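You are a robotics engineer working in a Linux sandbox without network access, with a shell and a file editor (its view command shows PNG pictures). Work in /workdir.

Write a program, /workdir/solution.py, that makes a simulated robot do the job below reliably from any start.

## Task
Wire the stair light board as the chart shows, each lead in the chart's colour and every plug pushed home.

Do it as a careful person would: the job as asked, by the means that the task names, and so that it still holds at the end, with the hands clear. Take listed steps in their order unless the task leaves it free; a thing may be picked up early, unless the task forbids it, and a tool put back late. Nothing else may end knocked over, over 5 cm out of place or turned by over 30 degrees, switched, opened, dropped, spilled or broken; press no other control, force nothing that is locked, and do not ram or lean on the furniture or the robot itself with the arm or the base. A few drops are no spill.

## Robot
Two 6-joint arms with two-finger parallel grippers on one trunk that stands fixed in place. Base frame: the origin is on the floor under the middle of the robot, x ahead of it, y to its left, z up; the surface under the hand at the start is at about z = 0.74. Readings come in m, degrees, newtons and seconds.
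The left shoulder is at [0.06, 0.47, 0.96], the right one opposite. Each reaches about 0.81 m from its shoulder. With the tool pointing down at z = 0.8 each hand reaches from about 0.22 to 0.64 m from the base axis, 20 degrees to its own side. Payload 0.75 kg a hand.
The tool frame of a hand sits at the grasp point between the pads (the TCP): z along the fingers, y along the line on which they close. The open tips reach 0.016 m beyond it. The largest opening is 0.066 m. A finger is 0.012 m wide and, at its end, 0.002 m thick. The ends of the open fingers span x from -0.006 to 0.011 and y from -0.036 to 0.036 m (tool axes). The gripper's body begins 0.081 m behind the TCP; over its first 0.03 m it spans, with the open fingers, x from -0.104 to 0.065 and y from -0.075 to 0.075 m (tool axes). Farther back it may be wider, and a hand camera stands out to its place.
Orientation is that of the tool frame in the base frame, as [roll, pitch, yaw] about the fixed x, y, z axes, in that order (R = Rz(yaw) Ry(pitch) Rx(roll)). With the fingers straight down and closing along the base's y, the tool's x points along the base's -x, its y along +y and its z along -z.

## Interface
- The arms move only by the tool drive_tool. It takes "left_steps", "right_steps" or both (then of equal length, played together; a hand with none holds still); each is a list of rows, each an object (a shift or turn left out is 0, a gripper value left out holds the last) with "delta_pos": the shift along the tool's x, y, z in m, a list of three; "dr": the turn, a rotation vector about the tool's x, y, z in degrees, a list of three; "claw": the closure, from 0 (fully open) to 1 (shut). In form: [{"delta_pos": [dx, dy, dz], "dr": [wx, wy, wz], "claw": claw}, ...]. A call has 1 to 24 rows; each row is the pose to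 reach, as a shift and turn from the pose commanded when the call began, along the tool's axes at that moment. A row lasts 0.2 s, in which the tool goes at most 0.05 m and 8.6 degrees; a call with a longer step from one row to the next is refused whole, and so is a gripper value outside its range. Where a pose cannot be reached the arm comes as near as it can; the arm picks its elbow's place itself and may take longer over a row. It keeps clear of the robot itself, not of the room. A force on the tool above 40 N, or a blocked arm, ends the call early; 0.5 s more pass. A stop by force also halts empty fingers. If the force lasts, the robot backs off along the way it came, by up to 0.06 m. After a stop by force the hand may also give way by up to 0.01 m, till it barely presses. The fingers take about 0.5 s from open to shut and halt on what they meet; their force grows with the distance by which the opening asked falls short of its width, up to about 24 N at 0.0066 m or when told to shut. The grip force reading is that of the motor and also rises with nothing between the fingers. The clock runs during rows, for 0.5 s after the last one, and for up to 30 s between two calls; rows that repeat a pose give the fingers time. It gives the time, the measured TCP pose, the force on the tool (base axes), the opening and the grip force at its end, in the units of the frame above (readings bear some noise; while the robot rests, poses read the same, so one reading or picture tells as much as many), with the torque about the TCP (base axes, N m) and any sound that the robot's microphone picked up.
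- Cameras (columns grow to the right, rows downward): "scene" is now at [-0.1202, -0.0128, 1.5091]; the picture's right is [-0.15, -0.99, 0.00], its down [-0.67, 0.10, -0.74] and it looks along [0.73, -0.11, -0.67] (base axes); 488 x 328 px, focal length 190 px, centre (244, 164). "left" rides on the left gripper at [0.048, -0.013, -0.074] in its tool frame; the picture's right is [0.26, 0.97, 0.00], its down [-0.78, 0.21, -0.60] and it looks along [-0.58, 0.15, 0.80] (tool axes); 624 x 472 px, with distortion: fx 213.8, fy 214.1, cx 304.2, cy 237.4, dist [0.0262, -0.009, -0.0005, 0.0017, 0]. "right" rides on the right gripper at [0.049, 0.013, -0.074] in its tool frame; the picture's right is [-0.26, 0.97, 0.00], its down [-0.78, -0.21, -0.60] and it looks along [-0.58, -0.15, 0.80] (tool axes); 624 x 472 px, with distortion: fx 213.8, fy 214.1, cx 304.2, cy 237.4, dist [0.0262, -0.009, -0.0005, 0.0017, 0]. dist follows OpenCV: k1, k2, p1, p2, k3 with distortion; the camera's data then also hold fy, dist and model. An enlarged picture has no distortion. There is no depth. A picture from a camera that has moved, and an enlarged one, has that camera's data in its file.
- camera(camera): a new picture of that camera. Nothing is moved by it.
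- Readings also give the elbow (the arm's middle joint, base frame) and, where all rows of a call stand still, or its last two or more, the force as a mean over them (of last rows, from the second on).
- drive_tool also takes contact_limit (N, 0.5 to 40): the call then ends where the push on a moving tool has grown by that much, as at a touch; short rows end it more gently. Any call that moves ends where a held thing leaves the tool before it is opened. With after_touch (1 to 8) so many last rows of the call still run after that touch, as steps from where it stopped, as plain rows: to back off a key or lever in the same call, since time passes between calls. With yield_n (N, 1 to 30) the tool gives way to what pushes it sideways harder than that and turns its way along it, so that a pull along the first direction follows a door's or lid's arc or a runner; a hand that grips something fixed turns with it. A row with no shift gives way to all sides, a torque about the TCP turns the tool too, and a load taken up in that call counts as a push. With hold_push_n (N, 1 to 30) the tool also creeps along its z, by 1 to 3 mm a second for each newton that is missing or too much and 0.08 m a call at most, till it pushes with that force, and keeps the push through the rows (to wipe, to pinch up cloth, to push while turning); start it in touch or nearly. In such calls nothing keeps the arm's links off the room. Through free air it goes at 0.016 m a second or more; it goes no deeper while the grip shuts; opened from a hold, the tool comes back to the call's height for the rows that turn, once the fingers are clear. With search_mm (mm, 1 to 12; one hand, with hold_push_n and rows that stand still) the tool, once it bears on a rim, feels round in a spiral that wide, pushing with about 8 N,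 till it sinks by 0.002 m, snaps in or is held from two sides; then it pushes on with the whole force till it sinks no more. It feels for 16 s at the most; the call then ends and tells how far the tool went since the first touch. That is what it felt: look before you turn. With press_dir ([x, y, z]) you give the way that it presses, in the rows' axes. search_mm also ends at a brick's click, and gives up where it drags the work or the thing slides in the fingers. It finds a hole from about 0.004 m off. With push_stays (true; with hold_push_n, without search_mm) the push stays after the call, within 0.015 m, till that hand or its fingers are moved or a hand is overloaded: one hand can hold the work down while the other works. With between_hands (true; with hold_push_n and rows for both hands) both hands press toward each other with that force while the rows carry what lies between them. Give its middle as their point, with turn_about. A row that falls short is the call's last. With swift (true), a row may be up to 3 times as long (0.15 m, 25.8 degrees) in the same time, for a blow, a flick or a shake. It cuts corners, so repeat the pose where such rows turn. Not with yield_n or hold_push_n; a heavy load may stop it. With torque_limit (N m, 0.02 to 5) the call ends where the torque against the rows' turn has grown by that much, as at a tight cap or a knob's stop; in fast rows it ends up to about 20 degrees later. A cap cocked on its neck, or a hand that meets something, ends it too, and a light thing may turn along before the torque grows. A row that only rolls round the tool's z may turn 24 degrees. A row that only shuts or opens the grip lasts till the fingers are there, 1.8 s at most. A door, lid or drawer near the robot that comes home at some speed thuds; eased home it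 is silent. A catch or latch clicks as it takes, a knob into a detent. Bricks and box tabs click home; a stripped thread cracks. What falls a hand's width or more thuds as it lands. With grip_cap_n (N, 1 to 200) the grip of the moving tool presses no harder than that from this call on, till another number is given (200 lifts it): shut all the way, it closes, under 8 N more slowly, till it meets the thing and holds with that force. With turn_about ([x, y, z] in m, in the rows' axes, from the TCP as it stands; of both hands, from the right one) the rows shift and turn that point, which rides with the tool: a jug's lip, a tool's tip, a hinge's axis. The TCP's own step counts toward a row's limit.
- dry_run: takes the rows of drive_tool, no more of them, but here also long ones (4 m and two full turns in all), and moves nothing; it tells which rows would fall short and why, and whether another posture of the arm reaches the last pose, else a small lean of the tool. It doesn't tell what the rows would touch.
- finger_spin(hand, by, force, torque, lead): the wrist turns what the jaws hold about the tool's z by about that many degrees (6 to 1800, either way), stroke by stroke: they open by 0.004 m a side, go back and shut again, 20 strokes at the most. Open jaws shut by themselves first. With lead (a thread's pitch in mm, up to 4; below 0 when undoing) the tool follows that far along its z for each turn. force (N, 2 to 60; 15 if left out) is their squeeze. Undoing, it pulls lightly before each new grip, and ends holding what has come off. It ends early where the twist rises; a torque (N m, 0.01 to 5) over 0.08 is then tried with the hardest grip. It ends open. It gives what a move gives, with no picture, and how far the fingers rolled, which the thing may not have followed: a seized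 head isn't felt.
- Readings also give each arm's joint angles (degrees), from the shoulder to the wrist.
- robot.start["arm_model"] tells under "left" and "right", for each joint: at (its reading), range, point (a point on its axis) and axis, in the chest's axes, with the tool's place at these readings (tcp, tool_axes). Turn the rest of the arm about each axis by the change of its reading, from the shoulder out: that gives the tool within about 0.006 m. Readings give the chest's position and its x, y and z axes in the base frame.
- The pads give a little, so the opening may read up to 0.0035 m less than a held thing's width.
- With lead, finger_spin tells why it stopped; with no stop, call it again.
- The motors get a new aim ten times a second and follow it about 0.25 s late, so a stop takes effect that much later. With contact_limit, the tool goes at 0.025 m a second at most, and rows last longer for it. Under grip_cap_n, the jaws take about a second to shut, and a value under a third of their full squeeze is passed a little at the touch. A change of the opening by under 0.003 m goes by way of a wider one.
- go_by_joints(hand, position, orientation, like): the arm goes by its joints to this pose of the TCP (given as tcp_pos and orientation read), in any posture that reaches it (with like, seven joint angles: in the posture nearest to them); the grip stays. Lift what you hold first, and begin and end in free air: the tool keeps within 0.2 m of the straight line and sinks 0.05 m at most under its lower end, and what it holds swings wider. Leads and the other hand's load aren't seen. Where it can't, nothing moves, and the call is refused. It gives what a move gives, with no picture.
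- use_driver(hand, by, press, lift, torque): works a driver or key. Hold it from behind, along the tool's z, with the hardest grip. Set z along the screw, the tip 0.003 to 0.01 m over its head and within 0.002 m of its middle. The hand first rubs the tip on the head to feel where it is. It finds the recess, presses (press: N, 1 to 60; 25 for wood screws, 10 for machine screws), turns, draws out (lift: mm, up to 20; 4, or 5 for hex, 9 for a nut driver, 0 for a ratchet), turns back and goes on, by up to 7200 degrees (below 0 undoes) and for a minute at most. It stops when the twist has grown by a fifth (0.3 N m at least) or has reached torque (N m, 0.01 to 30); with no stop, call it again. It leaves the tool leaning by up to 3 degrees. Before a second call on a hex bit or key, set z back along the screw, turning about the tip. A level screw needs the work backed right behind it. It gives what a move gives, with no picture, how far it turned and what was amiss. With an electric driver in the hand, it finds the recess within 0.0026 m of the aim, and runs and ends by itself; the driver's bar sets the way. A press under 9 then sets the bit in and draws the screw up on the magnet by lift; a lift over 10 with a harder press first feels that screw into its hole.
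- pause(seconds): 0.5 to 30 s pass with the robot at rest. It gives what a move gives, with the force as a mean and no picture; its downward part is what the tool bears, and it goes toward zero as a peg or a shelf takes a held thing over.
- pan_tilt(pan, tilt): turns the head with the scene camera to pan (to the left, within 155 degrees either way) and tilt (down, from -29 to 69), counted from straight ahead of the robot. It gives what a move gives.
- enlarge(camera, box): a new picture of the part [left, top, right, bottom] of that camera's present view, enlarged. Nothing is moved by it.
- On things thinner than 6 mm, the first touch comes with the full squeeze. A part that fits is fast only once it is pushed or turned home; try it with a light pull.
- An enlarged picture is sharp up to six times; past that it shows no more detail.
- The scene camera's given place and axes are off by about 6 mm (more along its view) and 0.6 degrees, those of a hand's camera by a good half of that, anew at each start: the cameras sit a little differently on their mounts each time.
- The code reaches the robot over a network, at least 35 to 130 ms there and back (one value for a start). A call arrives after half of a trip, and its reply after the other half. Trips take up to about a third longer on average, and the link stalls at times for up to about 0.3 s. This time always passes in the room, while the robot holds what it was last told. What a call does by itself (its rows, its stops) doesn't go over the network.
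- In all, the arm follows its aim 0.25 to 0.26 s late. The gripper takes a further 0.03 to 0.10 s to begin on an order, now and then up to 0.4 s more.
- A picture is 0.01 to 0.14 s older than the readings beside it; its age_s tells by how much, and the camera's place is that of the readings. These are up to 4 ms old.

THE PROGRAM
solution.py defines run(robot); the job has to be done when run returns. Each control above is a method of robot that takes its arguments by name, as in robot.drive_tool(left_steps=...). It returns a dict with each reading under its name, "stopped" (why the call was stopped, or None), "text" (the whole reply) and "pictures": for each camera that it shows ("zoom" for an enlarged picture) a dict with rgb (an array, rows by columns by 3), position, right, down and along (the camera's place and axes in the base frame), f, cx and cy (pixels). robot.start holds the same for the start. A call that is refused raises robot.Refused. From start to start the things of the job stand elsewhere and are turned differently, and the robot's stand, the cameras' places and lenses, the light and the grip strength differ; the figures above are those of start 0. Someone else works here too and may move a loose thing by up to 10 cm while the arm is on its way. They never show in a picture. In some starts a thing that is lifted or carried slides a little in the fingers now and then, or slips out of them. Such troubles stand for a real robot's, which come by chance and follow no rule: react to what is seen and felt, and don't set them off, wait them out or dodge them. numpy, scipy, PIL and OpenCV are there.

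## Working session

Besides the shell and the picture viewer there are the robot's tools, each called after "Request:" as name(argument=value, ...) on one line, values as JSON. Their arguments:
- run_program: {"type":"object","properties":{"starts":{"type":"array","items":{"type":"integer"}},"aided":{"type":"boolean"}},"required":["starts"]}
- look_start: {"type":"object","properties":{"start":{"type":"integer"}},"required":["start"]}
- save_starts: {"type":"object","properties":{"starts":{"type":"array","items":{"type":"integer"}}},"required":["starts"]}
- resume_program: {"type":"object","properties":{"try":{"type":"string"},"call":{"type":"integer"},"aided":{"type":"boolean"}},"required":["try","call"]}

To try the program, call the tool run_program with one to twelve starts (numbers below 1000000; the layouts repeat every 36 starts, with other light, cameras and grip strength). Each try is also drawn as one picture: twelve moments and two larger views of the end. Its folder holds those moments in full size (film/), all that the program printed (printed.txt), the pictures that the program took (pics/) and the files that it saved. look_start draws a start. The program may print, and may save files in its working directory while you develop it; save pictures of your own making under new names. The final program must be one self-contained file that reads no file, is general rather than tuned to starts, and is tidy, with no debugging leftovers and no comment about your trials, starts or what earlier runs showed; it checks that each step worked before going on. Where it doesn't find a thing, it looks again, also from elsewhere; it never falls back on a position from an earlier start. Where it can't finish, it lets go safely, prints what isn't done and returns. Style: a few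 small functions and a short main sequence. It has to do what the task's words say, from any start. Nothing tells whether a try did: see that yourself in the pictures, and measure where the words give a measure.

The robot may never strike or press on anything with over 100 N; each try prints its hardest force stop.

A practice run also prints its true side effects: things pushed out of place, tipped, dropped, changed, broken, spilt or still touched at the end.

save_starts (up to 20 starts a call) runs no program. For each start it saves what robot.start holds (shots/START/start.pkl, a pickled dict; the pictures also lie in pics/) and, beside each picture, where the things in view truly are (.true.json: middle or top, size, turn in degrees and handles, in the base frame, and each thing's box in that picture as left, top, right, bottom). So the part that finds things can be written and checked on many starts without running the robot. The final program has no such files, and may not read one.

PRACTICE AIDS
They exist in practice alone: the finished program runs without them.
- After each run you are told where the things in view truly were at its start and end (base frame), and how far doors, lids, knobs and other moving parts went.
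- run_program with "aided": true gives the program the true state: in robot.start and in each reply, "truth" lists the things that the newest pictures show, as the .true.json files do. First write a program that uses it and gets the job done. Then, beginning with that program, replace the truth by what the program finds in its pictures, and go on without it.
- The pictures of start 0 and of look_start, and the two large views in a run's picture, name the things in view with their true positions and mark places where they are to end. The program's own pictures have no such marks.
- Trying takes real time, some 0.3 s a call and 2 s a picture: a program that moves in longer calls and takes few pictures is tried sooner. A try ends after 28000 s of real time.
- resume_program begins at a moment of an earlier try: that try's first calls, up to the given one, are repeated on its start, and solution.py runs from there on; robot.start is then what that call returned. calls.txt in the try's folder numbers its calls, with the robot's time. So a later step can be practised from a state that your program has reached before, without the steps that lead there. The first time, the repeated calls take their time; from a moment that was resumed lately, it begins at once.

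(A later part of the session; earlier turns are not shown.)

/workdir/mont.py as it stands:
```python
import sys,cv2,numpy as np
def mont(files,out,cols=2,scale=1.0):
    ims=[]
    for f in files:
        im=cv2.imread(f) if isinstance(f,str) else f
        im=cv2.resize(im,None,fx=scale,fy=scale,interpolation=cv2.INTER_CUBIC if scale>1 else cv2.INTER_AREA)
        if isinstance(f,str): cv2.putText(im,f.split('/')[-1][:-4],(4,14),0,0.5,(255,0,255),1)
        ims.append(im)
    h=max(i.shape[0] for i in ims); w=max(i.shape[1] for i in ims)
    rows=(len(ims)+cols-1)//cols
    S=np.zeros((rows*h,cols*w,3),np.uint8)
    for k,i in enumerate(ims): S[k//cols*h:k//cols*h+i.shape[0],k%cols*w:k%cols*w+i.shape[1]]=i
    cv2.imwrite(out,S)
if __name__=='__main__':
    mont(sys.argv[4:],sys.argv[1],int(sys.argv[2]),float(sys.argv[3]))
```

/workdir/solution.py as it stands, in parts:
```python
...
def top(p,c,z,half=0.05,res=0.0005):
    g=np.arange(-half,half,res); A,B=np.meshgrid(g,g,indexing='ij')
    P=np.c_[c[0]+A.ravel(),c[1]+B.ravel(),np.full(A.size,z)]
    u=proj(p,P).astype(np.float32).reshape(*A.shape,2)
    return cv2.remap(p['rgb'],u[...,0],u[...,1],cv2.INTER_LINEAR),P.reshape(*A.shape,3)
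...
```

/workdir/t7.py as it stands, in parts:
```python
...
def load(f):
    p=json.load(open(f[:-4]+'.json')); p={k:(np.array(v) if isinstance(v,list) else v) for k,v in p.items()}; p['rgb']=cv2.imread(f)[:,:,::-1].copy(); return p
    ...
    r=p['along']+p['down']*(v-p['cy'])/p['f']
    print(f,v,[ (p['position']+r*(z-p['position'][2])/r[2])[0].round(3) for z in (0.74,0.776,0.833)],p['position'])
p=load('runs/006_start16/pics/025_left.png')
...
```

View /workdir/v/a.png

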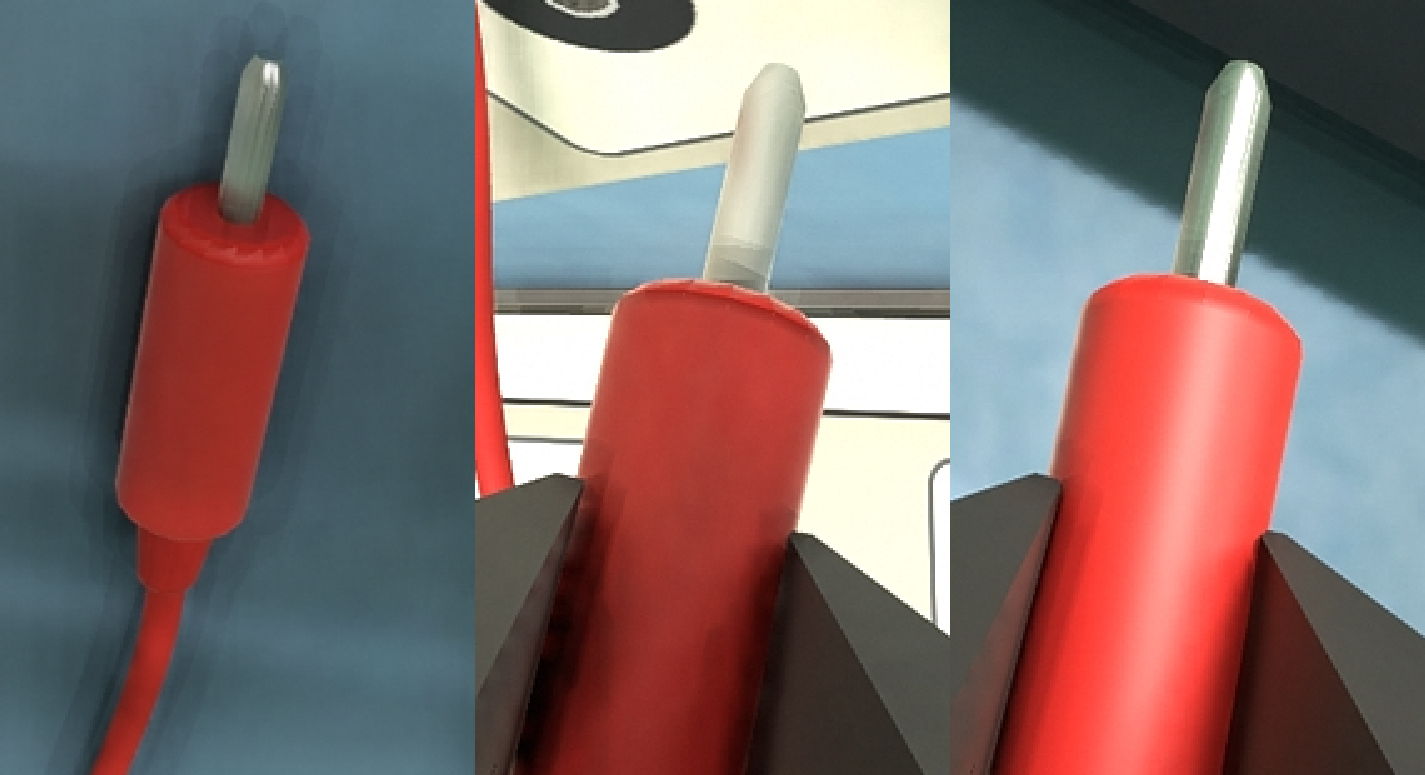

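```bash
cd /workdir; cat > src/a_head.py <<'E'
"""Wire the stair light board as its chart shows.

The hands and cameras are first calibrated on the board's sockets. Then each plug is picked up,
tipped in the fingers until it can stand upright under a slanting hand, lined up with its socket
by the hand's camera and pushed home.
"""
import itertools
from typing import NamedTuple

import cv2
import numpy as np
from scipy.optimize import least_squares
from scipy.spatial.transform import Rotation

UP = np.array([0.0, 0.0, 1.0])
HANDS = ('left', 'right')
TABLE_Z, BOARD_Z = 0.74, 0.776

# The board in its own frame: x to its right, y to its back, z up from the middle of its face.
BOARD_HALF = np.array([0.18, 0.12])
DISC_RADIUS = 0.0085
SOCKETS = {name: np.array([u, v, 0]) / 1000 for name, (u, v) in {
    'downstairs 1': (-58, 92), 'upstairs 1': (58, 92),
    'downstairs 2': (-58, 44), 'upstairs 2': (58, 44),
    'downstairs COM': (-130, 22), 'upstairs COM': (130, 22),
    'fuse OUT': (-150, -45), 'lamp L': (150, -45),
    'fuse IN': (-95, -88), 'lamp N': (95, -88),
    'supply L': (-22, -88), 'supply N': (22, -88)}.items()}
SOCKET_POINTS = np.array(list(SOCKETS.values()))

# A plug: a round body with the pin at its front and the cable at its back.
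RADIUS, BODY, PIN = 0.006, 0.030, 0.015


class Trouble(Exception):
    """A step did not work."""


# ---------------------------------------------------------------- geometry

def unit(v):
    return v / np.linalg.norm(v, axis=-1, keepdims=True)


def turn(vector):
    return Rotation.from_rotvec(vector).as_matrix()


def turn_of(matrix):
    return Rotation.from_matrix(matrix).as_rotvec()


def about(axis, angle):
    c, s = np.cos(angle), np.sin(angle)
    i, j = (axis + 1) % 3, (axis + 2) % 3
    matrix = np.eye(3)
    matrix[i, i], matrix[i, j], matrix[j, i], matrix[j, j] = c, -s, s, c
    return matrix


def frame(position, axes):
    pose = np.eye(4)
    pose[:3, :3], pose[:3, 3] = axes, position
    return pose


def nudge(six):
    return frame(six[:3], turn(six[3:]))


def apply(pose, points):
    return points @ pose[:3, :3].T + pose[:3, 3]


def level(azimuth):
    return np.array([np.cos(azimuth), np.sin(azimuth), 0.0])


def angle_between(a, b):
    return np.degrees(np.arccos(np.clip(unit(a) @ unit(b), -1, 1)))


def square_to(direction):
    """Two unit vectors at right angles to the direction and to each other."""
    first = unit(np.cross(direction, np.eye(3)[np.argmin(np.abs(direction))]))
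    return np.array([first, np.cross(direction, first)])


inv = np.linalg.inv
norm = np.linalg.norm


# ---------------------------------------------------------------- kinematics

SHOULDER = np.array([0.06, -0.47, 0.96])
UPPER_ARM, UPPER_BEND, FOREARM, HAND_LENGTH = 0.30594, np.radians(11.31), 0.3, 0.1998
JOINT_LOW = np.radians([-170, -100, 20, -170, 14, -170])
JOINT_HIGH = np.radians([170, 68, 170, 170, 122, 170])
TOOL_AXES = about(1, np.pi / 2)
MIRROR = {'right': np.diag([1.0, 1, 1, 1]), 'left': np.diag([1.0, -1, 1, 1])}


def forward(hand, q):
    """The tool's pose at these joint angles."""
    fore = about(2, q[0]) @ about(1, q[1] + q[2] - np.pi / 2)
    elbow = SHOULDER + UPPER_ARM * about(2, q[0]) @ about(1, q[1] + UPPER_BEND)[:, 2]
    axes = fore @ about(0, q[3]) @ about(1, q[4]) @ about(0, q[5]) @ TOOL_AXES
    pose = frame(elbow + FOREARM * fore[:, 0] + HAND_LENGTH * axes[:, 2], axes)
    return MIRROR[hand] @ pose @ MIRROR[hand]


def inverse(hand, pose):
    """The joint angles for this pose, the elbow up; beyond reach, those of the straight arm."""
    pose = MIRROR[hand] @ pose @ MIRROR[hand]
    wrist = pose[:3, 3] - HAND_LENGTH * pose[:3, 2] - SHOULDER
    span = np.clip(norm(wrist), 0.05, UPPER_ARM + FOREARM - 1e-6)
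    pan, dip = np.arctan2(wrist[1], wrist[0]), np.arctan2(norm(wrist[:2]), wrist[2])
    upper = dip - np.arccos((span ** 2 + UPPER_ARM ** 2 - FOREARM ** 2) / (2 * span * UPPER_ARM))
    fore = dip + np.arccos((span ** 2 + FOREARM ** 2 - UPPER_ARM ** 2) / (2 * span * FOREARM))
    w = (about(2, pan) @ about(1, fore - np.pi / 2)).T @ pose[:3, :3] @ TOOL_AXES.T
    return np.array([pan, upper - UPPER_BEND, fore - upper + UPPER_BEND, np.arctan2(w[1, 0], -w[2, 0]),
                     np.arccos(np.clip(w[0, 0], -1, 1)), np.arctan2(w[0, 1], w[0, 2])])


def leeway(q):
    """How far, in degrees, the joints are from their limits and from the straight elbow and wrist."""
    return np.degrees(min((q - JOINT_LOW).min(), (JOINT_HIGH - q).min()))

E
cat > src/b_vision.py <<'E'

# ---------------------------------------------------------------- pictures

class View:
    """A picture without distortion and the pose of the camera that took it."""

    def __init__(self, picture, pose):
        self.rgb, self.pose = picture['rgb'], pose
        self.f, self.centre = picture['f'], np.array([picture['cx'], picture['cy']]) - 0.5

    def project(self, points, pose=None):
        local = apply(inv(self.pose if pose is None else pose), points)
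        return self.f * local[..., :2] / np.maximum(local[..., 2:], 1e-4) + self.centre

    def ray(self, pixels):
        flat = (pixels - self.centre) / self.f
        return np.concatenate([flat, np.ones_like(flat[..., :1])], -1) @ self.pose[:3, :3].T

    def on_level(self, pixels, z):
        ray = self.ray(pixels)
        return self.pose[:3, 3] + ray * (z - self.pose[2, 3]) / ray[..., 2:]

    def pixel_size(self, point):
        return apply(inv(self.pose), point)[2] / self.f

    def shows(self, pixels):
        return np.all((pixels > 1) & (pixels < np.array(self.rgb.shape[1::-1]) - 2), axis=-1)

    def sample(self, pixels, image=None):
        pixels = np.clip(pixels, -9, 9999).astype(np.float32)
        return cv2.remap(self.rgb if image is None else image, pixels, None, cv2.INTER_LINEAR)

    def flatten(self, plane, half, step):
        """The picture laid onto the x-y plane of a frame, and the place of each pixel in it."""
        x, y = np.meshgrid(np.arange(-half[0], half[0], step), np.arange(-half[1], half[1], step))
        places = np.dstack([x, y, np.zeros_like(x)])
        return self.sample(self.project(apply(plane, places))), places


def camera_pose(picture):
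    axes = np.array([picture['right'], picture['down'], picture['along']]).T
    return frame(picture['position'], turn(turn_of(axes)))


def disc(diameter):
    size = max(1, int(diameter) | 1)
    return cv2.getStructuringElement(cv2.MORPH_ELLIPSE, (size, size))


def colour_mask(rgb, colour):
    r, g, b = np.moveaxis(rgb.astype(np.float32), -1, 0)
    if colour == 'red':
        mask = r > 1.7 * np.maximum(g, b) + 10
    elif colour == 'yellow':
        mask = (np.minimum(r, g) > 1.8 * b + 15) & (g > 0.6 * r) & (r > 0.85 * g)
    else:
        mask = (b > 2.3 * r + 15) & (b > 1.2 * g)
    return mask.astype(np.uint8)


def colour_strength(rgb, colour):
    weights = {'red': (1, -0.5, -0.5), 'yellow': (0.5, 0.5, -1), 'blue': (-1, 0, 1)}[colour]
    return rgb.astype(np.float32) @ np.array(weights, np.float32)


def find_edges(view, image, pixels, normals, reach, inside=None):
    """Where the image falls off most steeply along each normal, and how steeply."""
    steps = np.arange(-reach - 2, reach + 2.01, 0.5)
    line = pixels[:, None] + steps[None, :, None] * normals[:, None]
    profile = view.sample(line, image)
    fall = cv2.GaussianBlur(profile[:, :-2] - profile[:, 2:], (5, 1), 1.0)
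    score = fall * np.exp(-0.5 * (steps[1:-1] / (reach + 1)) ** 2)
    if inside is not None:
        score = score * (view.sample(line - 2.5 * normals[:, None], inside)[:, 1:-1] > 0.5)
    best = 1 + np.argmax(score[:, 1:-1], axis=1)
    rows = np.arange(len(best))
    a, b, c = fall[rows, best - 1], fall[rows, best], fall[rows, best + 1]
    offset = steps[best + 1] + 0.5 * np.clip(0.5 * (a - c) / np.minimum(a - 2 * b + c, -1e-3), -1, 1)
    found = pixels + offset[:, None] * normals
    return found, np.where(view.shows(found) & (score[rows, best] > 0), b, 0)


# ---------------------------------------------------------------- finding the board

def dark_discs(view, plane, half, step=0.0007):
    """The middles, in the plane's frame, of dark round spots about the size of a socket."""
    flat, places = view.flatten(plane, half, step)
    grey = flat.max(axis=2)
    white = cv2.morphologyEx(grey, cv2.MORPH_CLOSE, np.ones((int(0.03 / step),) * 2))
    dark = ((grey < 0.6 * white) & (white > 70)).astype(np.uint8)
    dark = cv2.morphologyEx(dark, cv2.MORPH_OPEN, disc(0.003 / step))
    spots = []
    for outline in cv2.findContours(dark, cv2.RETR_EXTERNAL, cv2.CHAIN_APPROX_NONE)[0]:
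        area = cv2.contourArea(outline)
        if 0.55 < area * step ** 2 / (np.pi * DISC_RADIUS ** 2) < 1.6:
            middle, (short, long), _ = cv2.fitEllipse(outline)
            if short > 0.68 * long and abs(area / (np.pi / 4 * short * long) - 1) < 0.035:
                spots.append(places[0, 0] + step * np.array([*middle, 0]))
    return np.array(spots).reshape(-1, 3)


def match_sockets(spots, yaws, farthest):
    """The turn and shift of the socket pattern that fits the spots best."""
    best, most = np.eye(4), 0
    for yaw in np.radians(yaws):
        pattern = SOCKET_POINTS @ about(2, yaw).T
        shifts = (spots[:, None] - pattern).reshape(-1, 3)
        gaps = norm(spots[None, :, None] - pattern[None, None] - shifts[:, None, None], axis=-1)
        scores = np.exp(-(gaps.min(axis=2) / 0.012) ** 2).sum(axis=1) - norm(shifts, axis=1)
        scores[norm(shifts, axis=1) > farthest] = 0
        if scores.size and scores.max() > most:
            best, most = frame(shifts[scores.argmax()], about(2, yaw)), scores.max()
    return best


def sight_board(view, board, farthest, yaws=(-5, 0, 5)):
    """The board's pose as this picture shows it, the sockets seen and their pixels; or None."""
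    board = board @ match_sockets(dark_discs(view, board, BOARD_HALF + farthest), yaws, farthest)
    for gate in (0.018, 0.008, 0.003):
        spots = dark_discs(view, board, BOARD_HALF + 0.01, 0.0005)
        gaps = norm(spots[:, None] - SOCKET_POINTS, axis=-1)
        near = gaps.min(axis=1) < gate
        if near.sum() < 5:
            return None
        points = SOCKET_POINTS[gaps.argmin(axis=1)[near]]
        pixels = view.project(apply(board, spots[near]))

        def misfit(six):
            return np.r_[(view.project(apply(board @ nudge(six), points)) - pixels).ravel(), six[3:]]

        fit = least_squares(misfit, np.zeros(6), loss='soft_l1')
        board = board @ nudge(fit.x)
    return (board, points, pixels) if np.abs(fit.fun).max() < 1.5 else None


# ---------------------------------------------------------------- finding plugs

class Plug(NamedTuple):
    """The middle of a plug's body and the way that its pin points."""
    middle: np.ndarray
    way: np.ndarray

    @property
    def tip(self):
        return self.middle + (BODY / 2 + PIN) * self.way

    def moved(self, pose):
        return Plug(apply(pose, self.middle), pose[:3, :3] @ self.way)

    def changed(self, five):
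        return Plug(self.middle + five[:3], unit(self.way + five[3:] @ square_to(self.way)))


def silhouette(view, plug):
    """Points on the outline of a plug's body, as (along, outward), and their normals in the picture."""
    to_eye = view.pose[:3, 3] - plug.middle
    height = to_eye @ plug.way
    across = to_eye - height * plug.way
    front, side = unit(across), np.cross(plug.way, unit(across))
    graze = np.arccos(min(RADIUS / norm(across), 1))
    along, angles = [], []
    for sign in (-1, 1):
        along += list(np.linspace(-0.45, 0.45, 24) * BODY) + [sign * (BODY / 2 - 0.0002)] * 16
        faces_eye = sign * height > BODY / 2
        angles += [sign * graze] * 24 + list(np.linspace(-1.05, 1.05, 16) + np.pi * faces_eye)
    along, angles = np.array(along), np.array(angles)
    outward = RADIUS * (np.outer(np.cos(angles), front) + np.outer(np.sin(angles), side))
    on_side = np.abs(along) < 0.46 * BODY
    tangent = np.where(on_side[:, None], plug.way * RADIUS, np.cross(plug.way, outward))
    points = plug.middle + np.outer(along, plug.way) + outward
    pixels = view.project(points)
    normals = unit(view.project(points + 0.01 * tangent) - pixels)[:, ::-1] * [1, -1]
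    normals *= np.sign(np.sum(normals * (pixels - view.project(plug.middle)), axis=1))[:, None]
    return along, outward, normals


def fit_plug(views, colour, guess, prior=None, slack=0.003):
    """Fit a plug's outline to the pictures; also gives the share of the outline that fits."""
    images = [(colour_strength(v.rgb, colour), colour_mask(v.rgb, colour).astype(np.float32)) for v in views]
    plug = guess
    for reach in slack * np.array([1, 0.7, 0.4, 0.2, 0.1]):
        edges = []
        for view, (strength, mask) in zip(views, images):
            along, outward, normals = silhouette(view, plug)
            pixels = view.project(plug.middle + np.outer(along, plug.way) + outward)
            window = max(1.5, reach / view.pixel_size(plug.middle))
            found, fall = find_edges(view, strength, pixels, normals, window, mask)
            edges.append((view, along, outward, normals, found, fall > 4))

        def misfit(five):
            new = plug.changed(five)
            rows = [np.sum((view.project(new.middle + np.outer(along, new.way) + outward
                                         - np.outer(outward @ new.way, new.way)) - found) * normals, axis=1)[seen]
                    for view, along, outward, normals, found, seen in edges]
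            return np.concatenate(rows + [prior(new) if prior else [], five * [30, 30, 30, 1, 1]])

        scale = max(0.4, 0.2 * reach / views[-1].pixel_size(plug.middle))
        fit = least_squares(misfit, np.zeros(5), loss='cauchy', f_scale=scale,
                            x_scale=[1e-3, 1e-3, 1e-3, 0.05, 0.05], max_nfev=15)
        plug = plug.changed(fit.x)
    count = sum(e[-1].sum() for e in edges)
    return plug, np.sum(np.abs(fit.fun[:count]) < 1) / sum(len(e[-1]) for e in edges)
E
cat > dev.py <<'E'
import json,pickle,glob,sys,os,time
for _f in sorted(glob.glob('/workdir/src/[a-h]_*.py')): exec(compile(open(_f).read(),_f,'exec'))
from mont import mont
np.set_printoptions(precision=4,suppress=True,linewidth=200)
def loadpic(f):
    p=json.load(open(f[:-4]+'.json')); p={k:(np.array(v) if isinstance(v,list) else v) for k,v in p.items()}; p['rgb']=cv2.imread(f)[:,:,::-1].copy(); return p
def loadview(f):
    p=loadpic(f); return View(p,camera_pose(p))
def draw(view,plugs,k=2,im=None):
    if im is None: im=cv2.resize(view.rgb[:,:,::-1],None,fx=k,fy=k,interpolation=cv2.INTER_CUBIC)
    for plug in plugs:
        a,o,n=silhouette(view,plug); px=view.project(plug.middle+np.outer(a,plug.way)+o)
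        for u in np.r_[px,view.project(plug.tip[None]),view.project((plug.middle-plug.way*(BODY/2+0.008))[None])]:
            if np.abs(u).max()<5000: cv2.circle(im,tuple(np.round((u+0.5)*k-0.5).astype(int)),1,(0,255,0),-1)
    return im
E
cat > t8.py <<'E'
exec(open('dev.py').read())
v=loadview('runs/004_start0/pics/015_zoom.png')
ims=[]
for BODY in (0.029,0.0295,0.030,0.031):
  for px in ((195,240),(385,265)):
    g=Plug(v.on_level(np.array(px,float),0.746),level(np.radians(183)))
    t=time.time(); p,q=fit_plug([v],'red',g); print(BODY,p,q,time.time()-t)
    if BODY==0.03: ims.append(p)
BODY=0.03
a=draw(v,ims)[150:750,200:1000]
out=[a]
for n in ('026','036'):
    v=loadview(f'runs/006_start16/pics/{n}_zoom.png')
    C=v.pose; mid=C[:3,3]+unit(v.ray(np.array([255.,380])))*0.092; tip=C[:3,3]+unit(v.ray(np.array([285.,175])))*0.085
    p,q=fit_plug([v],'red',Plug(mid,unit(tip-mid))); print(p.moved(inv(C)),p,q)
    out.append(draw(v,[p])[300:900,300:700])
cv2.imwrite('v/a.png',np.hstack(out))
E
python3 t8.py
```

```text
0.029 Plug(middle=array([0.5453, 0.1568, 0.7461]), way=array([-0.9989, -0.0297,  0.0371])) 0.9 0.13066387176513672
0.029 Plug(middle=array([0.5439, 0.199 , 0.7449]), way=array([-0.9992, -0.0261,  0.0313])) 0.8625 0.14073801040649414
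0.0295 Plug(middle=array([0.5454, 0.1568, 0.7461]), way=array([-0.997 , -0.0311,  0.0706])) 0.875 0.1282176971435547
0.0295 Plug(middle=array([0.5441, 0.1991, 0.7448]), way=array([-0.9969, -0.0408,  0.067 ])) 0.875 0.11692643165588379
0.03 Plug(middle=array([0.5455, 0.1568, 0.746 ]), way=array([-0.9941, -0.0325,  0.1038])) 0.8625 0.13118958473205566
0.03 Plug(middle=array([0.5443, 0.1991, 0.7447]), way=array([-0.9938, -0.0531,  0.0981])) 0.8625 0.1181020736694336
0.031 Plug(middle=array([0.5457, 0.1568, 0.746 ]), way=array([-0.9867, -0.0342,  0.1588])) 0.85 0.1423959732055664
0.031 Plug(middle=array([0.5445, 0.1992, 0.7445]), way=array([-0.9852, -0.0753,  0.1538])) 0.8625 0.12570762634277344
Plug(middle=array([-0.0033, -0.0166,  0.1094]), way=array([ 0.1567, -0.7419, -0.652 ])) Plug(middle=array([0.3349, 0.1892, 1.0288]), way=array([-0.669 , -0.2439,  0.702 ])) 0.45
Plug(middle=array([-0.0033, -0.0164,  0.1096]), way=array([ 0.164 , -0.7185, -0.6759])) Plug(middle=array([0.4022, 0.0417, 0.8188]), way=array([-0.5854,  0.437 , -0.6829])) 0.525
```

View /workdir/v/a.png

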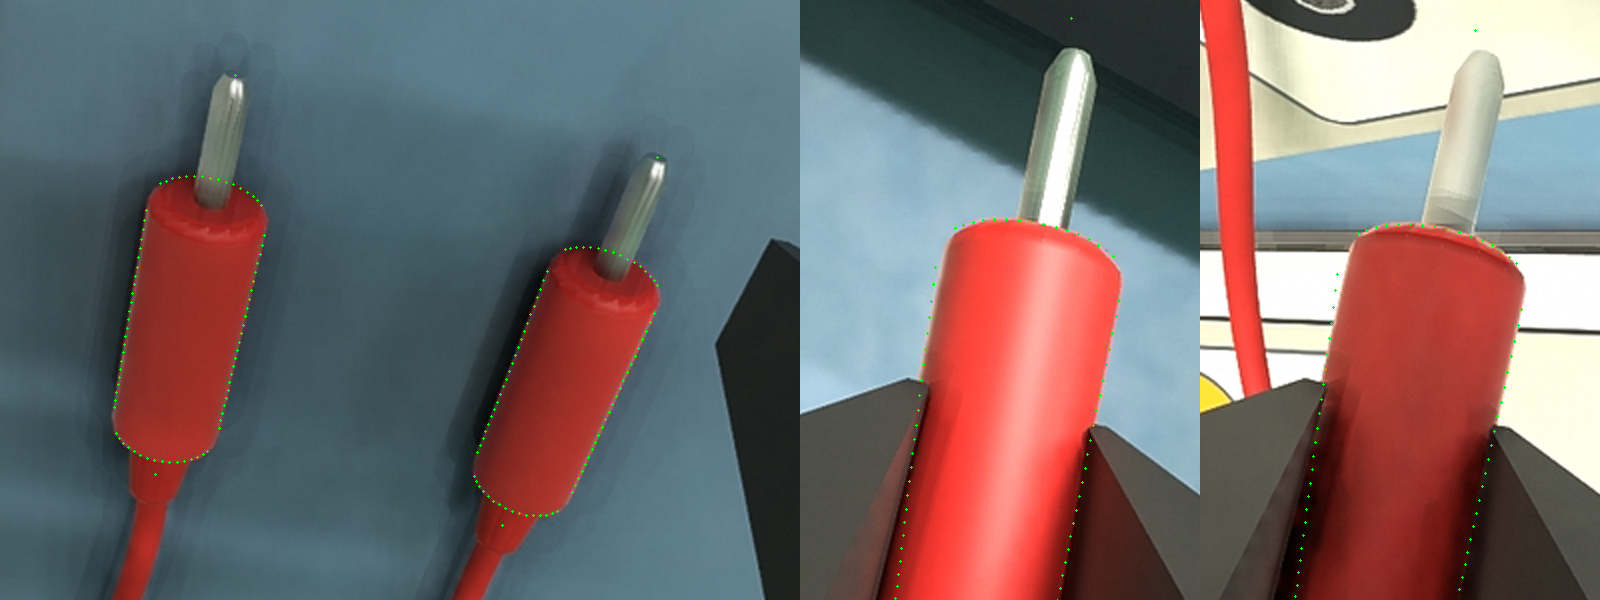

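```bash
cd /workdir; cat > src/c_arm.py <<'E'

# ---------------------------------------------------------------- the arms

class Rig:
    """The robot with its latest readings."""

    def __init__(self, robot):
        self.robot, self.readings = robot, dict(robot.start)
        self.lenses = dict(robot.start['pictures'])
        self.arms = {hand: Arm(self, hand) for hand in HANDS}
        self.scene_mount = np.eye(4)

    def call(self, name, **arguments):
        try:
            reply = getattr(self.robot, name)(**arguments)
        except self.robot.Refused as refusal:
            raise Trouble(f'{name} was refused: {refusal}') from None
        self.readings.update(reply)
        return reply

    def enlarge(self, camera, pose, points, margin):
        """An enlarged picture round some points, for a camera that is about at this pose."""
        lens = self.lenses[camera]
        size = np.array(lens['rgb'].shape[1::-1])
        local = apply(inv(pose), np.atleast_2d(points))
        depth = np.maximum(local[:, 2:], 0.03)
        pixels = lens['f'] * local[:, :2] / depth + [lens['cx'], lens['cy']]
        low, high = (pixels - lens['f'] * margin / depth).min(0), (pixels + lens['f'] * margin / depth).max(0)
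        low, high = np.clip(low, 0, size), np.clip(high, 0, size)
        half = size / 2 * np.clip(((high - low) / size).max(), 1 / 6, 1)
        middle = np.clip((low + high) / 2, half, size - half)
        box = np.round(np.r_[middle - half, middle + half]).astype(int).tolist()
        return self.call('enlarge', camera=camera, box=box)['pictures']['zoom']

    def overview(self, points, margin):
        picture = self.enlarge('scene', camera_pose(self.lenses['scene']) @ self.scene_mount, points, margin)
        return View(picture, camera_pose(picture) @ self.scene_mount)


class Arm:
    """One arm. Poses are true ones: the readings put right by the joint offsets and the camera's seat."""

    def __init__(self, rig, hand):
        self.rig, self.hand = rig, hand
        self.offsets, self.mount = np.zeros(6), np.eye(4)
        self.camera = inv(self.read_pose()) @ camera_pose(rig.lenses[hand])
        self.aim = self.read_pose()

    def reading(self, name):
        return self.rig.readings[f'{self.hand}_{name}']

    def read_pose(self):
        return frame(self.reading('tcp_pos'),
                     Rotation.from_euler('xyz', self.reading('orientation'), degrees=True).as_matrix())

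    def read_joints(self):
        return np.radians(np.delete(self.reading('joint angles'), 2))

    def correction(self, q, offsets):
        return forward(self.hand, q + offsets) @ inv(forward(self.hand, q))

    def pose(self):
        return self.correction(self.read_joints(), self.offsets) @ self.read_pose()

    def look(self, points, margin):
        picture = self.rig.enlarge(self.hand, self.pose() @ self.camera @ self.mount, points, margin)
        return View(picture, self.correction(self.read_joints(), self.offsets) @ camera_pose(picture) @ self.mount)

    def swing(self, pose):
        """Go through free air by the joints."""
        q = inverse(self.hand, pose) - self.offsets
        aim = forward(self.hand, q)
        self.rig.call('go_by_joints', hand=self.hand, position=aim[:3, 3].tolist(),
                      orientation=Rotation.from_matrix(aim[:3, :3]).as_euler('xyz', degrees=True).tolist(),
                      like=np.insert(np.degrees(q), 2, 0).tolist())
        self.aim = aim

    def send(self, aims, **options):
        rows = [inv(self.aim) @ aim for aim in aims]
        steps = [{'delta_pos': row[:3, 3].tolist(), 'dr': np.degrees(turn_of(row[:3, :3])).tolist()} for row in rows]
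        reply = self.rig.call('drive_tool', **{f'{self.hand}_steps': steps}, **options)
        self.aim = aims[-1]
        return reply

    def grip(self, width, **options):
        claw = float(np.clip(1 - width / 0.066, 0, 1))
        self.rig.call('drive_tool', **{f'{self.hand}_steps': [{'claw': claw}]}, **options)


def hand_pose(position, azimuth, lean):
    """The hand leaning so that its fingers point toward the azimuth, the camera on the underside.

    With a lean below zero they point the other way and the camera is on top.
    """
    return frame(position, about(2, azimuth) @ about(1, np.pi - lean))


def shoulder(hand):
    return apply(MIRROR[hand], SHOULDER)


def bearing(hand, point):
    way = point - shoulder(hand)
    return np.arctan2(way[1], way[0])


def park(arm):
    arm.swing(hand_pose(apply(MIRROR[arm.hand], np.array([0.28, -0.6, 1.05])), 0, 0))


# ---------------------------------------------------------------- calibration

def find_board(rig):
    for tilt in (50, 42, 58):
        rig.call('pan_tilt', pan=0, tilt=tilt)
        rig.lenses['scene'] = rig.call('camera', camera='scene')['pictures']['scene']
        middle = frame([0.45, 0, BOARD_Z], about(2, -np.pi / 2))
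        sight = sight_board(rig.overview(middle[:3, 3], 0.24), middle, 0.3, range(-40, 41, 3))
        if sight and len(sight[1]) >= 9:
            return frame([*sight[0][:2, 3], BOARD_Z], about(2, np.arctan2(sight[0][1, 0], sight[0][0, 0])))
    raise Trouble('the board was not found')


def survey_poses(arm, board):
    """Poses of many kinds from which the hand's camera sees the board's sockets."""
    middle = board[:3, 3]
    side = 1 if arm.hand == 'left' else -1
    for swing, lean, roll in ((0, 15, 0), (35, 35, 0), (-35, 30, -60), (0, 30, -150), (0, 10, -90),
                              (0, 10, 80), (10, 35, 140), (0, -10, 0)):
        pose = hand_pose([0, 0, 0], bearing(arm.hand, middle) + side * np.radians(swing), np.radians(lean))
        pose = pose @ nudge([0, 0, 0, 0, 0, side * np.radians(roll)])
        sight = pose[:3, :3] @ unit(np.array([-0.2, 0, 1]))
        eye = middle + sight * 0.19 / sight[2]
        for back in np.arange(0, 0.2, 0.02):
            pose[:3, 3] = eye - pose[:3, :3] @ arm.camera[:3, 3] - back * level(bearing(arm.hand, middle))
            if leeway(inverse(arm.hand, pose)) > 3 and pose[0, 3] < middle[0] + 0.06:
                yield pose
                break


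def calibrate(rig, board):
    """Fit the joint offsets, the cameras' seats and the board's place to pictures of the sockets."""
    shots = []
    for arm in rig.arms.values():
        for pose in survey_poses(arm, board):
            arm.swing(pose)
            view = arm.look(apply(board, SOCKET_POINTS), 0.03)
            sight = sight_board(view, board, 0.06)
            if sight:
                shots.append((arm, arm.read_joints(), view, *sight[1:]))
        park(arm)
    view = rig.overview(apply(board, SOCKET_POINTS), 0.03)
    sight = sight_board(view, board, 0.03)
    if not sight or any(sum(shot[0] is arm for shot in shots) < 4 for arm in rig.arms.values()):
        raise Trouble('too few pictures showed the sockets')
    shots.append((None, None, view, *sight[1:]))
    per_arm = [0.035] * 6 + [0.004] * 3 + [0.006] * 3
    spread = np.array([0.03, 0.03, 0.001, 0.05] + [0.007] * 3 + [0.012] * 3 + per_arm * 2)

    def unpack(x):
        x = x * spread
        return (board @ nudge([*x[:3], 0, 0, x[3]]), nudge(x[4:10]),
                {hand: (part[:6], nudge(part[6:])) for hand, part in zip(HANDS, (x[10:22], x[22:]))})

    def misfit(x):
        place, scene_mount, parts = unpack(x)
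        rows = [0.5 * x]
        for arm, q, view, points, pixels in shots:
            pose = (arm.correction(q, parts[arm.hand][0]) @ view.pose @ parts[arm.hand][1] if arm
                    else view.pose @ scene_mount)
            rows.append((view.project(apply(place, points), pose) - pixels).ravel() * (1 if arm else 3))
        return np.concatenate(rows)

    fit = least_squares(misfit, np.zeros(len(spread)), loss='soft_l1')
    board, rig.scene_mount, parts = unpack(fit.x)
    for hand, arm in rig.arms.items():
        arm.offsets, arm.mount = parts[hand]
    note('calibrated', len(shots), np.std(fit.fun[len(spread):]), board[:3, 3], np.degrees(np.arctan2(board[1, 0], board[0, 0])), {h: (np.degrees(a.offsets).round(2), (1000 * a.mount[:3, 3]).round(1)) for h, a in rig.arms.items()})
    return board
E
cat > src/z_dev.py <<'E'

# ---------------------------------------------------------------- DEV ONLY
import pickle, time, base64, zlib
np.set_printoptions(precision=4, suppress=True, linewidth=220)
LOG = []
def note(*a): print(f'[{len(LOG)}]', *a)
_call = Rig.call
def _logged(self, name, **k):
    r = _call(self, name, **k)
    LOG.append((name, k, {a: b for a, b in r.items() if a not in ('pictures', 'text')}, {h: a.aim for h, a in getattr(self, 'arms', {}).items()}))
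    if r.get('stopped'): note('STOPPED', r['stopped'][:150])
    extra = [f'{a}: {b}' for a, b in r.items() if a not in self.robot.start and a not in ('pictures', 'truth') and 'allow a turn' not in a]
    if extra: note('extra', str(extra)[:300])
    return r
Rig.call = _logged
VIEWS = []
_vinit = View.__init__
def _vlog(self, picture, pose):
    _vinit(self, picture, pose); self.n = len(LOG); VIEWS.append(self)
View.__init__ = _vlog
def dump():
    pickle.dump(LOG, open('log.pkl', 'wb'))
    pickle.dump([(v.n, cv2.imencode('.jpg', v.rgb, [cv2.IMWRITE_JPEG_QUALITY, 98, cv2.IMWRITE_JPEG_SAMPLING_FACTOR, cv2.IMWRITE_JPEG_SAMPLING_FACTOR_444])[1], v.pose, v.f, v.centre) for v in VIEWS], open('views.pkl', 'wb'))
def snap(rig, **more):
    state = dict(scene=rig.scene_mount, lenses={c: {k: (v if k != 'rgb' else v.shape) for k, v in p.items()} for c, p in rig.lenses.items()},
                 arms={h: {k: v for k, v in a.__dict__.items() if k != 'rig'} for h, a in rig.arms.items()}, more=more)
    pickle.dump(state, open(f'snap{len(LOG):04d}.pkl', 'wb')); note('snap')
def unsnap(robot, text):
    state = pickle.loads(zlib.decompress(base64.b64decode(text)))
    rig = Rig.__new__(Rig); rig.robot = robot; rig.readings = dict(robot.start); rig.scene_mount = state['scene']
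    rig.lenses = {c: dict(p, rgb=np.zeros(p['rgb'], np.uint8)) for c, p in state['lenses'].items()}
    rig.arms = {}
    for h, d in state['arms'].items():
        a = rig.arms[h] = Arm.__new__(Arm); a.__dict__.update(d); a.rig = rig
    return rig, state['more']
def true_plugs(rig, colour=''):
    out = []
    for t in rig.readings.get('truth') or []:
        if 'plug' in t['name'] and colour in t['name']: out.append((t['name'][0], t['centre'], t['yaw'], t['tilt']))
    return out
E
cat > src/e6.py <<'E'
def line(arm,pose,step=0.03,**k):
    now=arm.pose(); goal=forward(arm.hand,inverse(arm.hand,pose)-arm.offsets); read=arm.read_pose()
    end=frame(arm.aim[:3,3]+goal[:3,3]-read[:3,3],goal[:3,:3]@read[:3,:3].T@arm.aim[:3,:3])
    d=inv(arm.aim)@end; w=turn_of(d[:3,:3]); n=int(max(1,np.ceil(max(norm(d[:3,3])/step,norm(w)/0.12))))
    return arm.send([arm.aim@nudge(np.r_[d[:3,3],w]*i/n) for i in range(1,n+1)],**k)
def settle(arm,pose,n=4):
    for i in range(n):
        line(arm,pose); e=arm.pose()[:3,3]-pose[:3,3]
        if norm(e)<0.0007: break
    note('settled',i+1,e*1000)
def run(robot):
  try:
    rig=Rig(robot)
    for a in rig.arms.values(): park(a)
    board=find_board(rig); note(board[:3,3])
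    board=calibrate(rig,board)
    snap(rig,board=board)
    arm=rig.arms['left']
    S=apply(board,SOCKETS['downstairs 2'])
    P=hand_pose(S+[0,0,0.10],bearing('left',S)-0.5,np.radians(50)); arm.swing(P); q0=inverse('left',arm.aim); note(np.degrees(q0))
    for j in range(6):
        for d in (2,2.3,2.0,1.7,1.4,1.1,0.8,0.5,0.8,1.1,1.4,1.7,0):
            q=q0.copy(); q[j]+=np.radians(d)*(-1 if j in(1,2) else 1); arm.send([forward('left',q)])
    arm.swing(hand_pose(np.array([0.33,0.3,0.95]),0,0))
    rig.overview(np.array([0.4,0.3,0.75]),0.2)
    ps=true_plugs(rig); note(ps)
    for nm,col in (('r','red'),('y','yellow')):
        t=min([p for p in ps if p[0]==nm and p[1][1]>0],key=lambda p:p[1][0]); az=np.radians(t[2]-90); g=Plug(np.array(t[1])-0.0035*level(az),level(az))
        for al in (40,20):
            R=hand_pose([0,0,0],az+np.pi,-np.radians(al)); R[:3,3]=g.middle-0.006*R[:3,2]+[0,0,0.008]
            arm.grip(0.035)
            up=lambda h:frame(R[:3,3]+[0,0,h],R[:3,:3])
            arm.swing(up(0.1)); line(arm,up(0.04))
            v=arm.look(g.middle,0.04); p,q=fit_plug([v],col,g); note('lying',g,p,q)
            settle(arm,up(0.005)); v=arm.look(g.middle,0.027);  p,q=fit_plug([v],col,g); note('lying',p,q)
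            line(arm,up(-0.004),0.004); note(arm.pose()[:3,3],arm.reading('force'))
            arm.grip(0); note('w',arm.reading('width'))
            v=arm.look(g.middle,0.027); h=g.moved(inv(arm.pose())); note('held',h,true_plugs(rig,col),arm.pose().round(5).tolist())
            line(arm,up(0.05)); v=arm.look(apply(arm.pose(),h.middle),0.027); note(true_plugs(rig,col),arm.pose().round(5).tolist())
            line(arm,up(-0.002),0.01); arm.grip(0.03); line(arm,up(0.1))
  finally: dump()
E
cat > build.py <<'E'
import sys,glob,base64,zlib,re
parts=[open(f).read() for f in sorted(glob.glob('src/[a-h]_*.py'))]
args=sys.argv[1:]
if args and args[0]=='final':
    src='\n'.join(parts); src=re.sub(r'(?m)^ *(note|snap)\(.*\n','',src); src=re.sub(r'\n{4,}','\n\n\n',src)
else:
    src='\n'.join(parts)+open('src/z_dev.py').read()
    for a in args:
        if a.endswith('.pkl'): src+='\nSNAP=%r\n'%base64.b64encode(zlib.compress(open(a,'rb').read())).decode()
        else: src+=open(a).read()
compile(src,'solution.py','exec'); open('solution.py','w').write(src)
E
python3 build.py src/e6.py
```

```text
(no output)
```

Request:
run_program(starts=[6], aided=true)

```text
start 6: the program ran to its end; ended at 198 s after 189 calls; force stops 2, the hardest at 40 N; side effects: none; picture: runs/009_start6/film.png
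truly, at the start (base frame, m): red lead middle [0.453, 0.177, 0.743]; red plug middle [0.387, 0.224, 0.746], turned -118.0 degrees; red plug middle [0.368, 0.187, 0.746], turned -118.0 degrees; red lead middle [0.461, -0.352, 0.743]; red plug middle [0.385, -0.316, 0.746], turned -101.0 degrees; red plug middle [0.377, -0.357, 0.746], turned -101.0 degrees; yellow lead middle [0.531, 0.29, 0.743]; yellow plug middle [0.457, 0.328, 0.746], turned -102.0 degrees; yellow plug middle [0.448, 0.287, 0.746], turned -102.0 degrees; yellow lead middle [0.381, -0.285, 0.743]; yellow plug middle [0.302, -0.261, 0.746], turned -95.0 degrees; yellow plug middle [0.298, -0.303, 0.746], turned -95.0 degrees; red lead middle [0.558, 0.443, 0.743]; blue lead middle [0.554, -0.483, 0.743]; blue plug middle [0.477, -0.449, 0.746], turned -128.0 degrees; wiring board middle [0.378, -0.033, 0.767], turned -89.0 degrees
truly, at the end (base frame, m): red lead middle [0.453, 0.177, 0.743]; red plug middle [0.386, 0.225, 0.746], turned -118.0 degrees; red plug middle [0.367, 0.181, 0.746], turned -115.0 degrees; red lead middle [0.461, -0.352, 0.743]; red plug middle [0.385, -0.316, 0.746], turned -101.0 degrees; red plug middle [0.377, -0.357, 0.746], turned -101.0 degrees; yellow lead middle [0.532, 0.289, 0.743]; yellow plug middle [0.457, 0.328, 0.746], turned -102.0 degrees; yellow plug middle [0.45, 0.284, 0.746], turned -102.0 degrees; yellow lead middle [0.381, -0.285, 0.743]; yellow plug middle [0.302, -0.261, 0.746], turned -95.0 degrees; yellow plug middle [0.298, -0.303, 0.746], turned -95.0 degrees; red lead middle [0.558, 0.443, 0.743]; blue lead middle [0.554, -0.483, 0.743]; wiring board middle [0.378, -0.033, 0.767], turned -89.0 degrees; wiring chart middle [0.703,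 -0.035, 0.873], turned -76.0 degrees
t at 40 N']
[171] extra ['left_mean force: [3.11, -1.49, 1.24]', 'right_mean force: [0.1, 0.0, -0.36]', 'stops so far: 2, the hardest at 40 N']
[172] extra ['stops so far: 2, the hardest at 40 N']
[173] extra ['left_mean force: [6.43, -2.76, -4.54]', 'right_mean force: [-0.18, -0.46, -0.02]', 'stops so far: 2, the hardest at 40 N']
[174] extra ['stops so far: 2, the hardest at 40 N']
[175] extra ['stops so far: 2, the hardest at 40 N']
[176] extra ['3.96 times; it has an f, cx and cy of its own: ']
[176] lying Plug(middle=array([0.4514, 0.2863, 0.746 ]), way=array([-0.9781,  0.2079,  0.    ])) Plug(middle=array([0.4561, 0.2843, 0.7448]), way=array([-0.9776,  0.2103,  0.0018])) 0.9125
[177] extra ['stops so far: 2, the hardest at 40 N']
[178] extra ['stops so far: 2, the hardest at 40 N']
[179] extra ['stops so far: 2, the hardest at 40 N']
[180] extra ['stops so far: 2, the hardest at 40 N']
[180] settled 4 [-0.5511 -0.927  -0.3185]
[181] extra ['4.07 times; it has an f, cx and cy of its own: ']
[181] lying Plug(middle=array([0.4559, 0.2843, 0.746 ]), way=array([-0.9777,  0.2095,  0.0123])) 0.9125
[182] extra ['stops so far: 2, the hardest at 40 N']
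[182] [0.4564 0.2847 0.7615] [1.6, -0.6, 3.7]
[183] extra ['left_mean force: [-0.95, 0.18, 3.5]', 'right_mean force: [0.07, -0.2, -0.04]', 'stops so far: 2, the hardest at 40 N']
[183] w 0.0102
[184] extra ['3.88 times; it has an f, cx and cy of its own: ']
[184] held Plug(middle=array([-0.0001, -0.0001,  0.0154]), way=array([0.9435, 0.0015, 0.3312])) [('y', [0.457, 0.328, 0.746], -102.0, 90), ('y', [0.45, 0.286, 0.746], -102.0, 91), ('y', [0.302, -0.261, 0.746], -95.0, 90), ('y', [0.298, -0.303, 0.746], -95.0, 90)] [[-0.92334, 0.2064, -0.3238, 0.45632], [0.19422, 0.97847, 0.06987, 0.2853], [0.33125, 0.00162, -0.94354, 0.76056], [0.0, 0.0, 0.0, 1.0]]
[185] extra ['stops so far: 2, the hardest at 40 N']
[186] extra ['3.88 times; it has an f, cx and cy of its own: ']
[186] [('y', [0.457, 0.33, 0.746], -102.0, 90), ('y', [0.443, 0.289, 0.781], -102.0, 92), ('y', [0.302, -0.261, 0.746], -95.0, 90), ('y', [0.298, -0.303, 0.746], -95.0, 90)] [[-0.91144, 0.20851, -0.35469, 0.44932], [0.19163, 0.97799, 0.0825, 0.28807], [0.36409, 0.00723, -0.93134, 0.79508], [0.0, 0.0, 0.0, 1.0]]
[187] extra ['stops so far: 2, the hardest at 40 N']
[188] extra ['left_mean force: [-0.21, -0.25, 3.32]', 'right_mean force: [-0.17, -0.01, -0.13]', 'stops so far: 2, the hardest at 40 N']
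[189] extra ['stops so far: 2, the hardest at 40 N']
```

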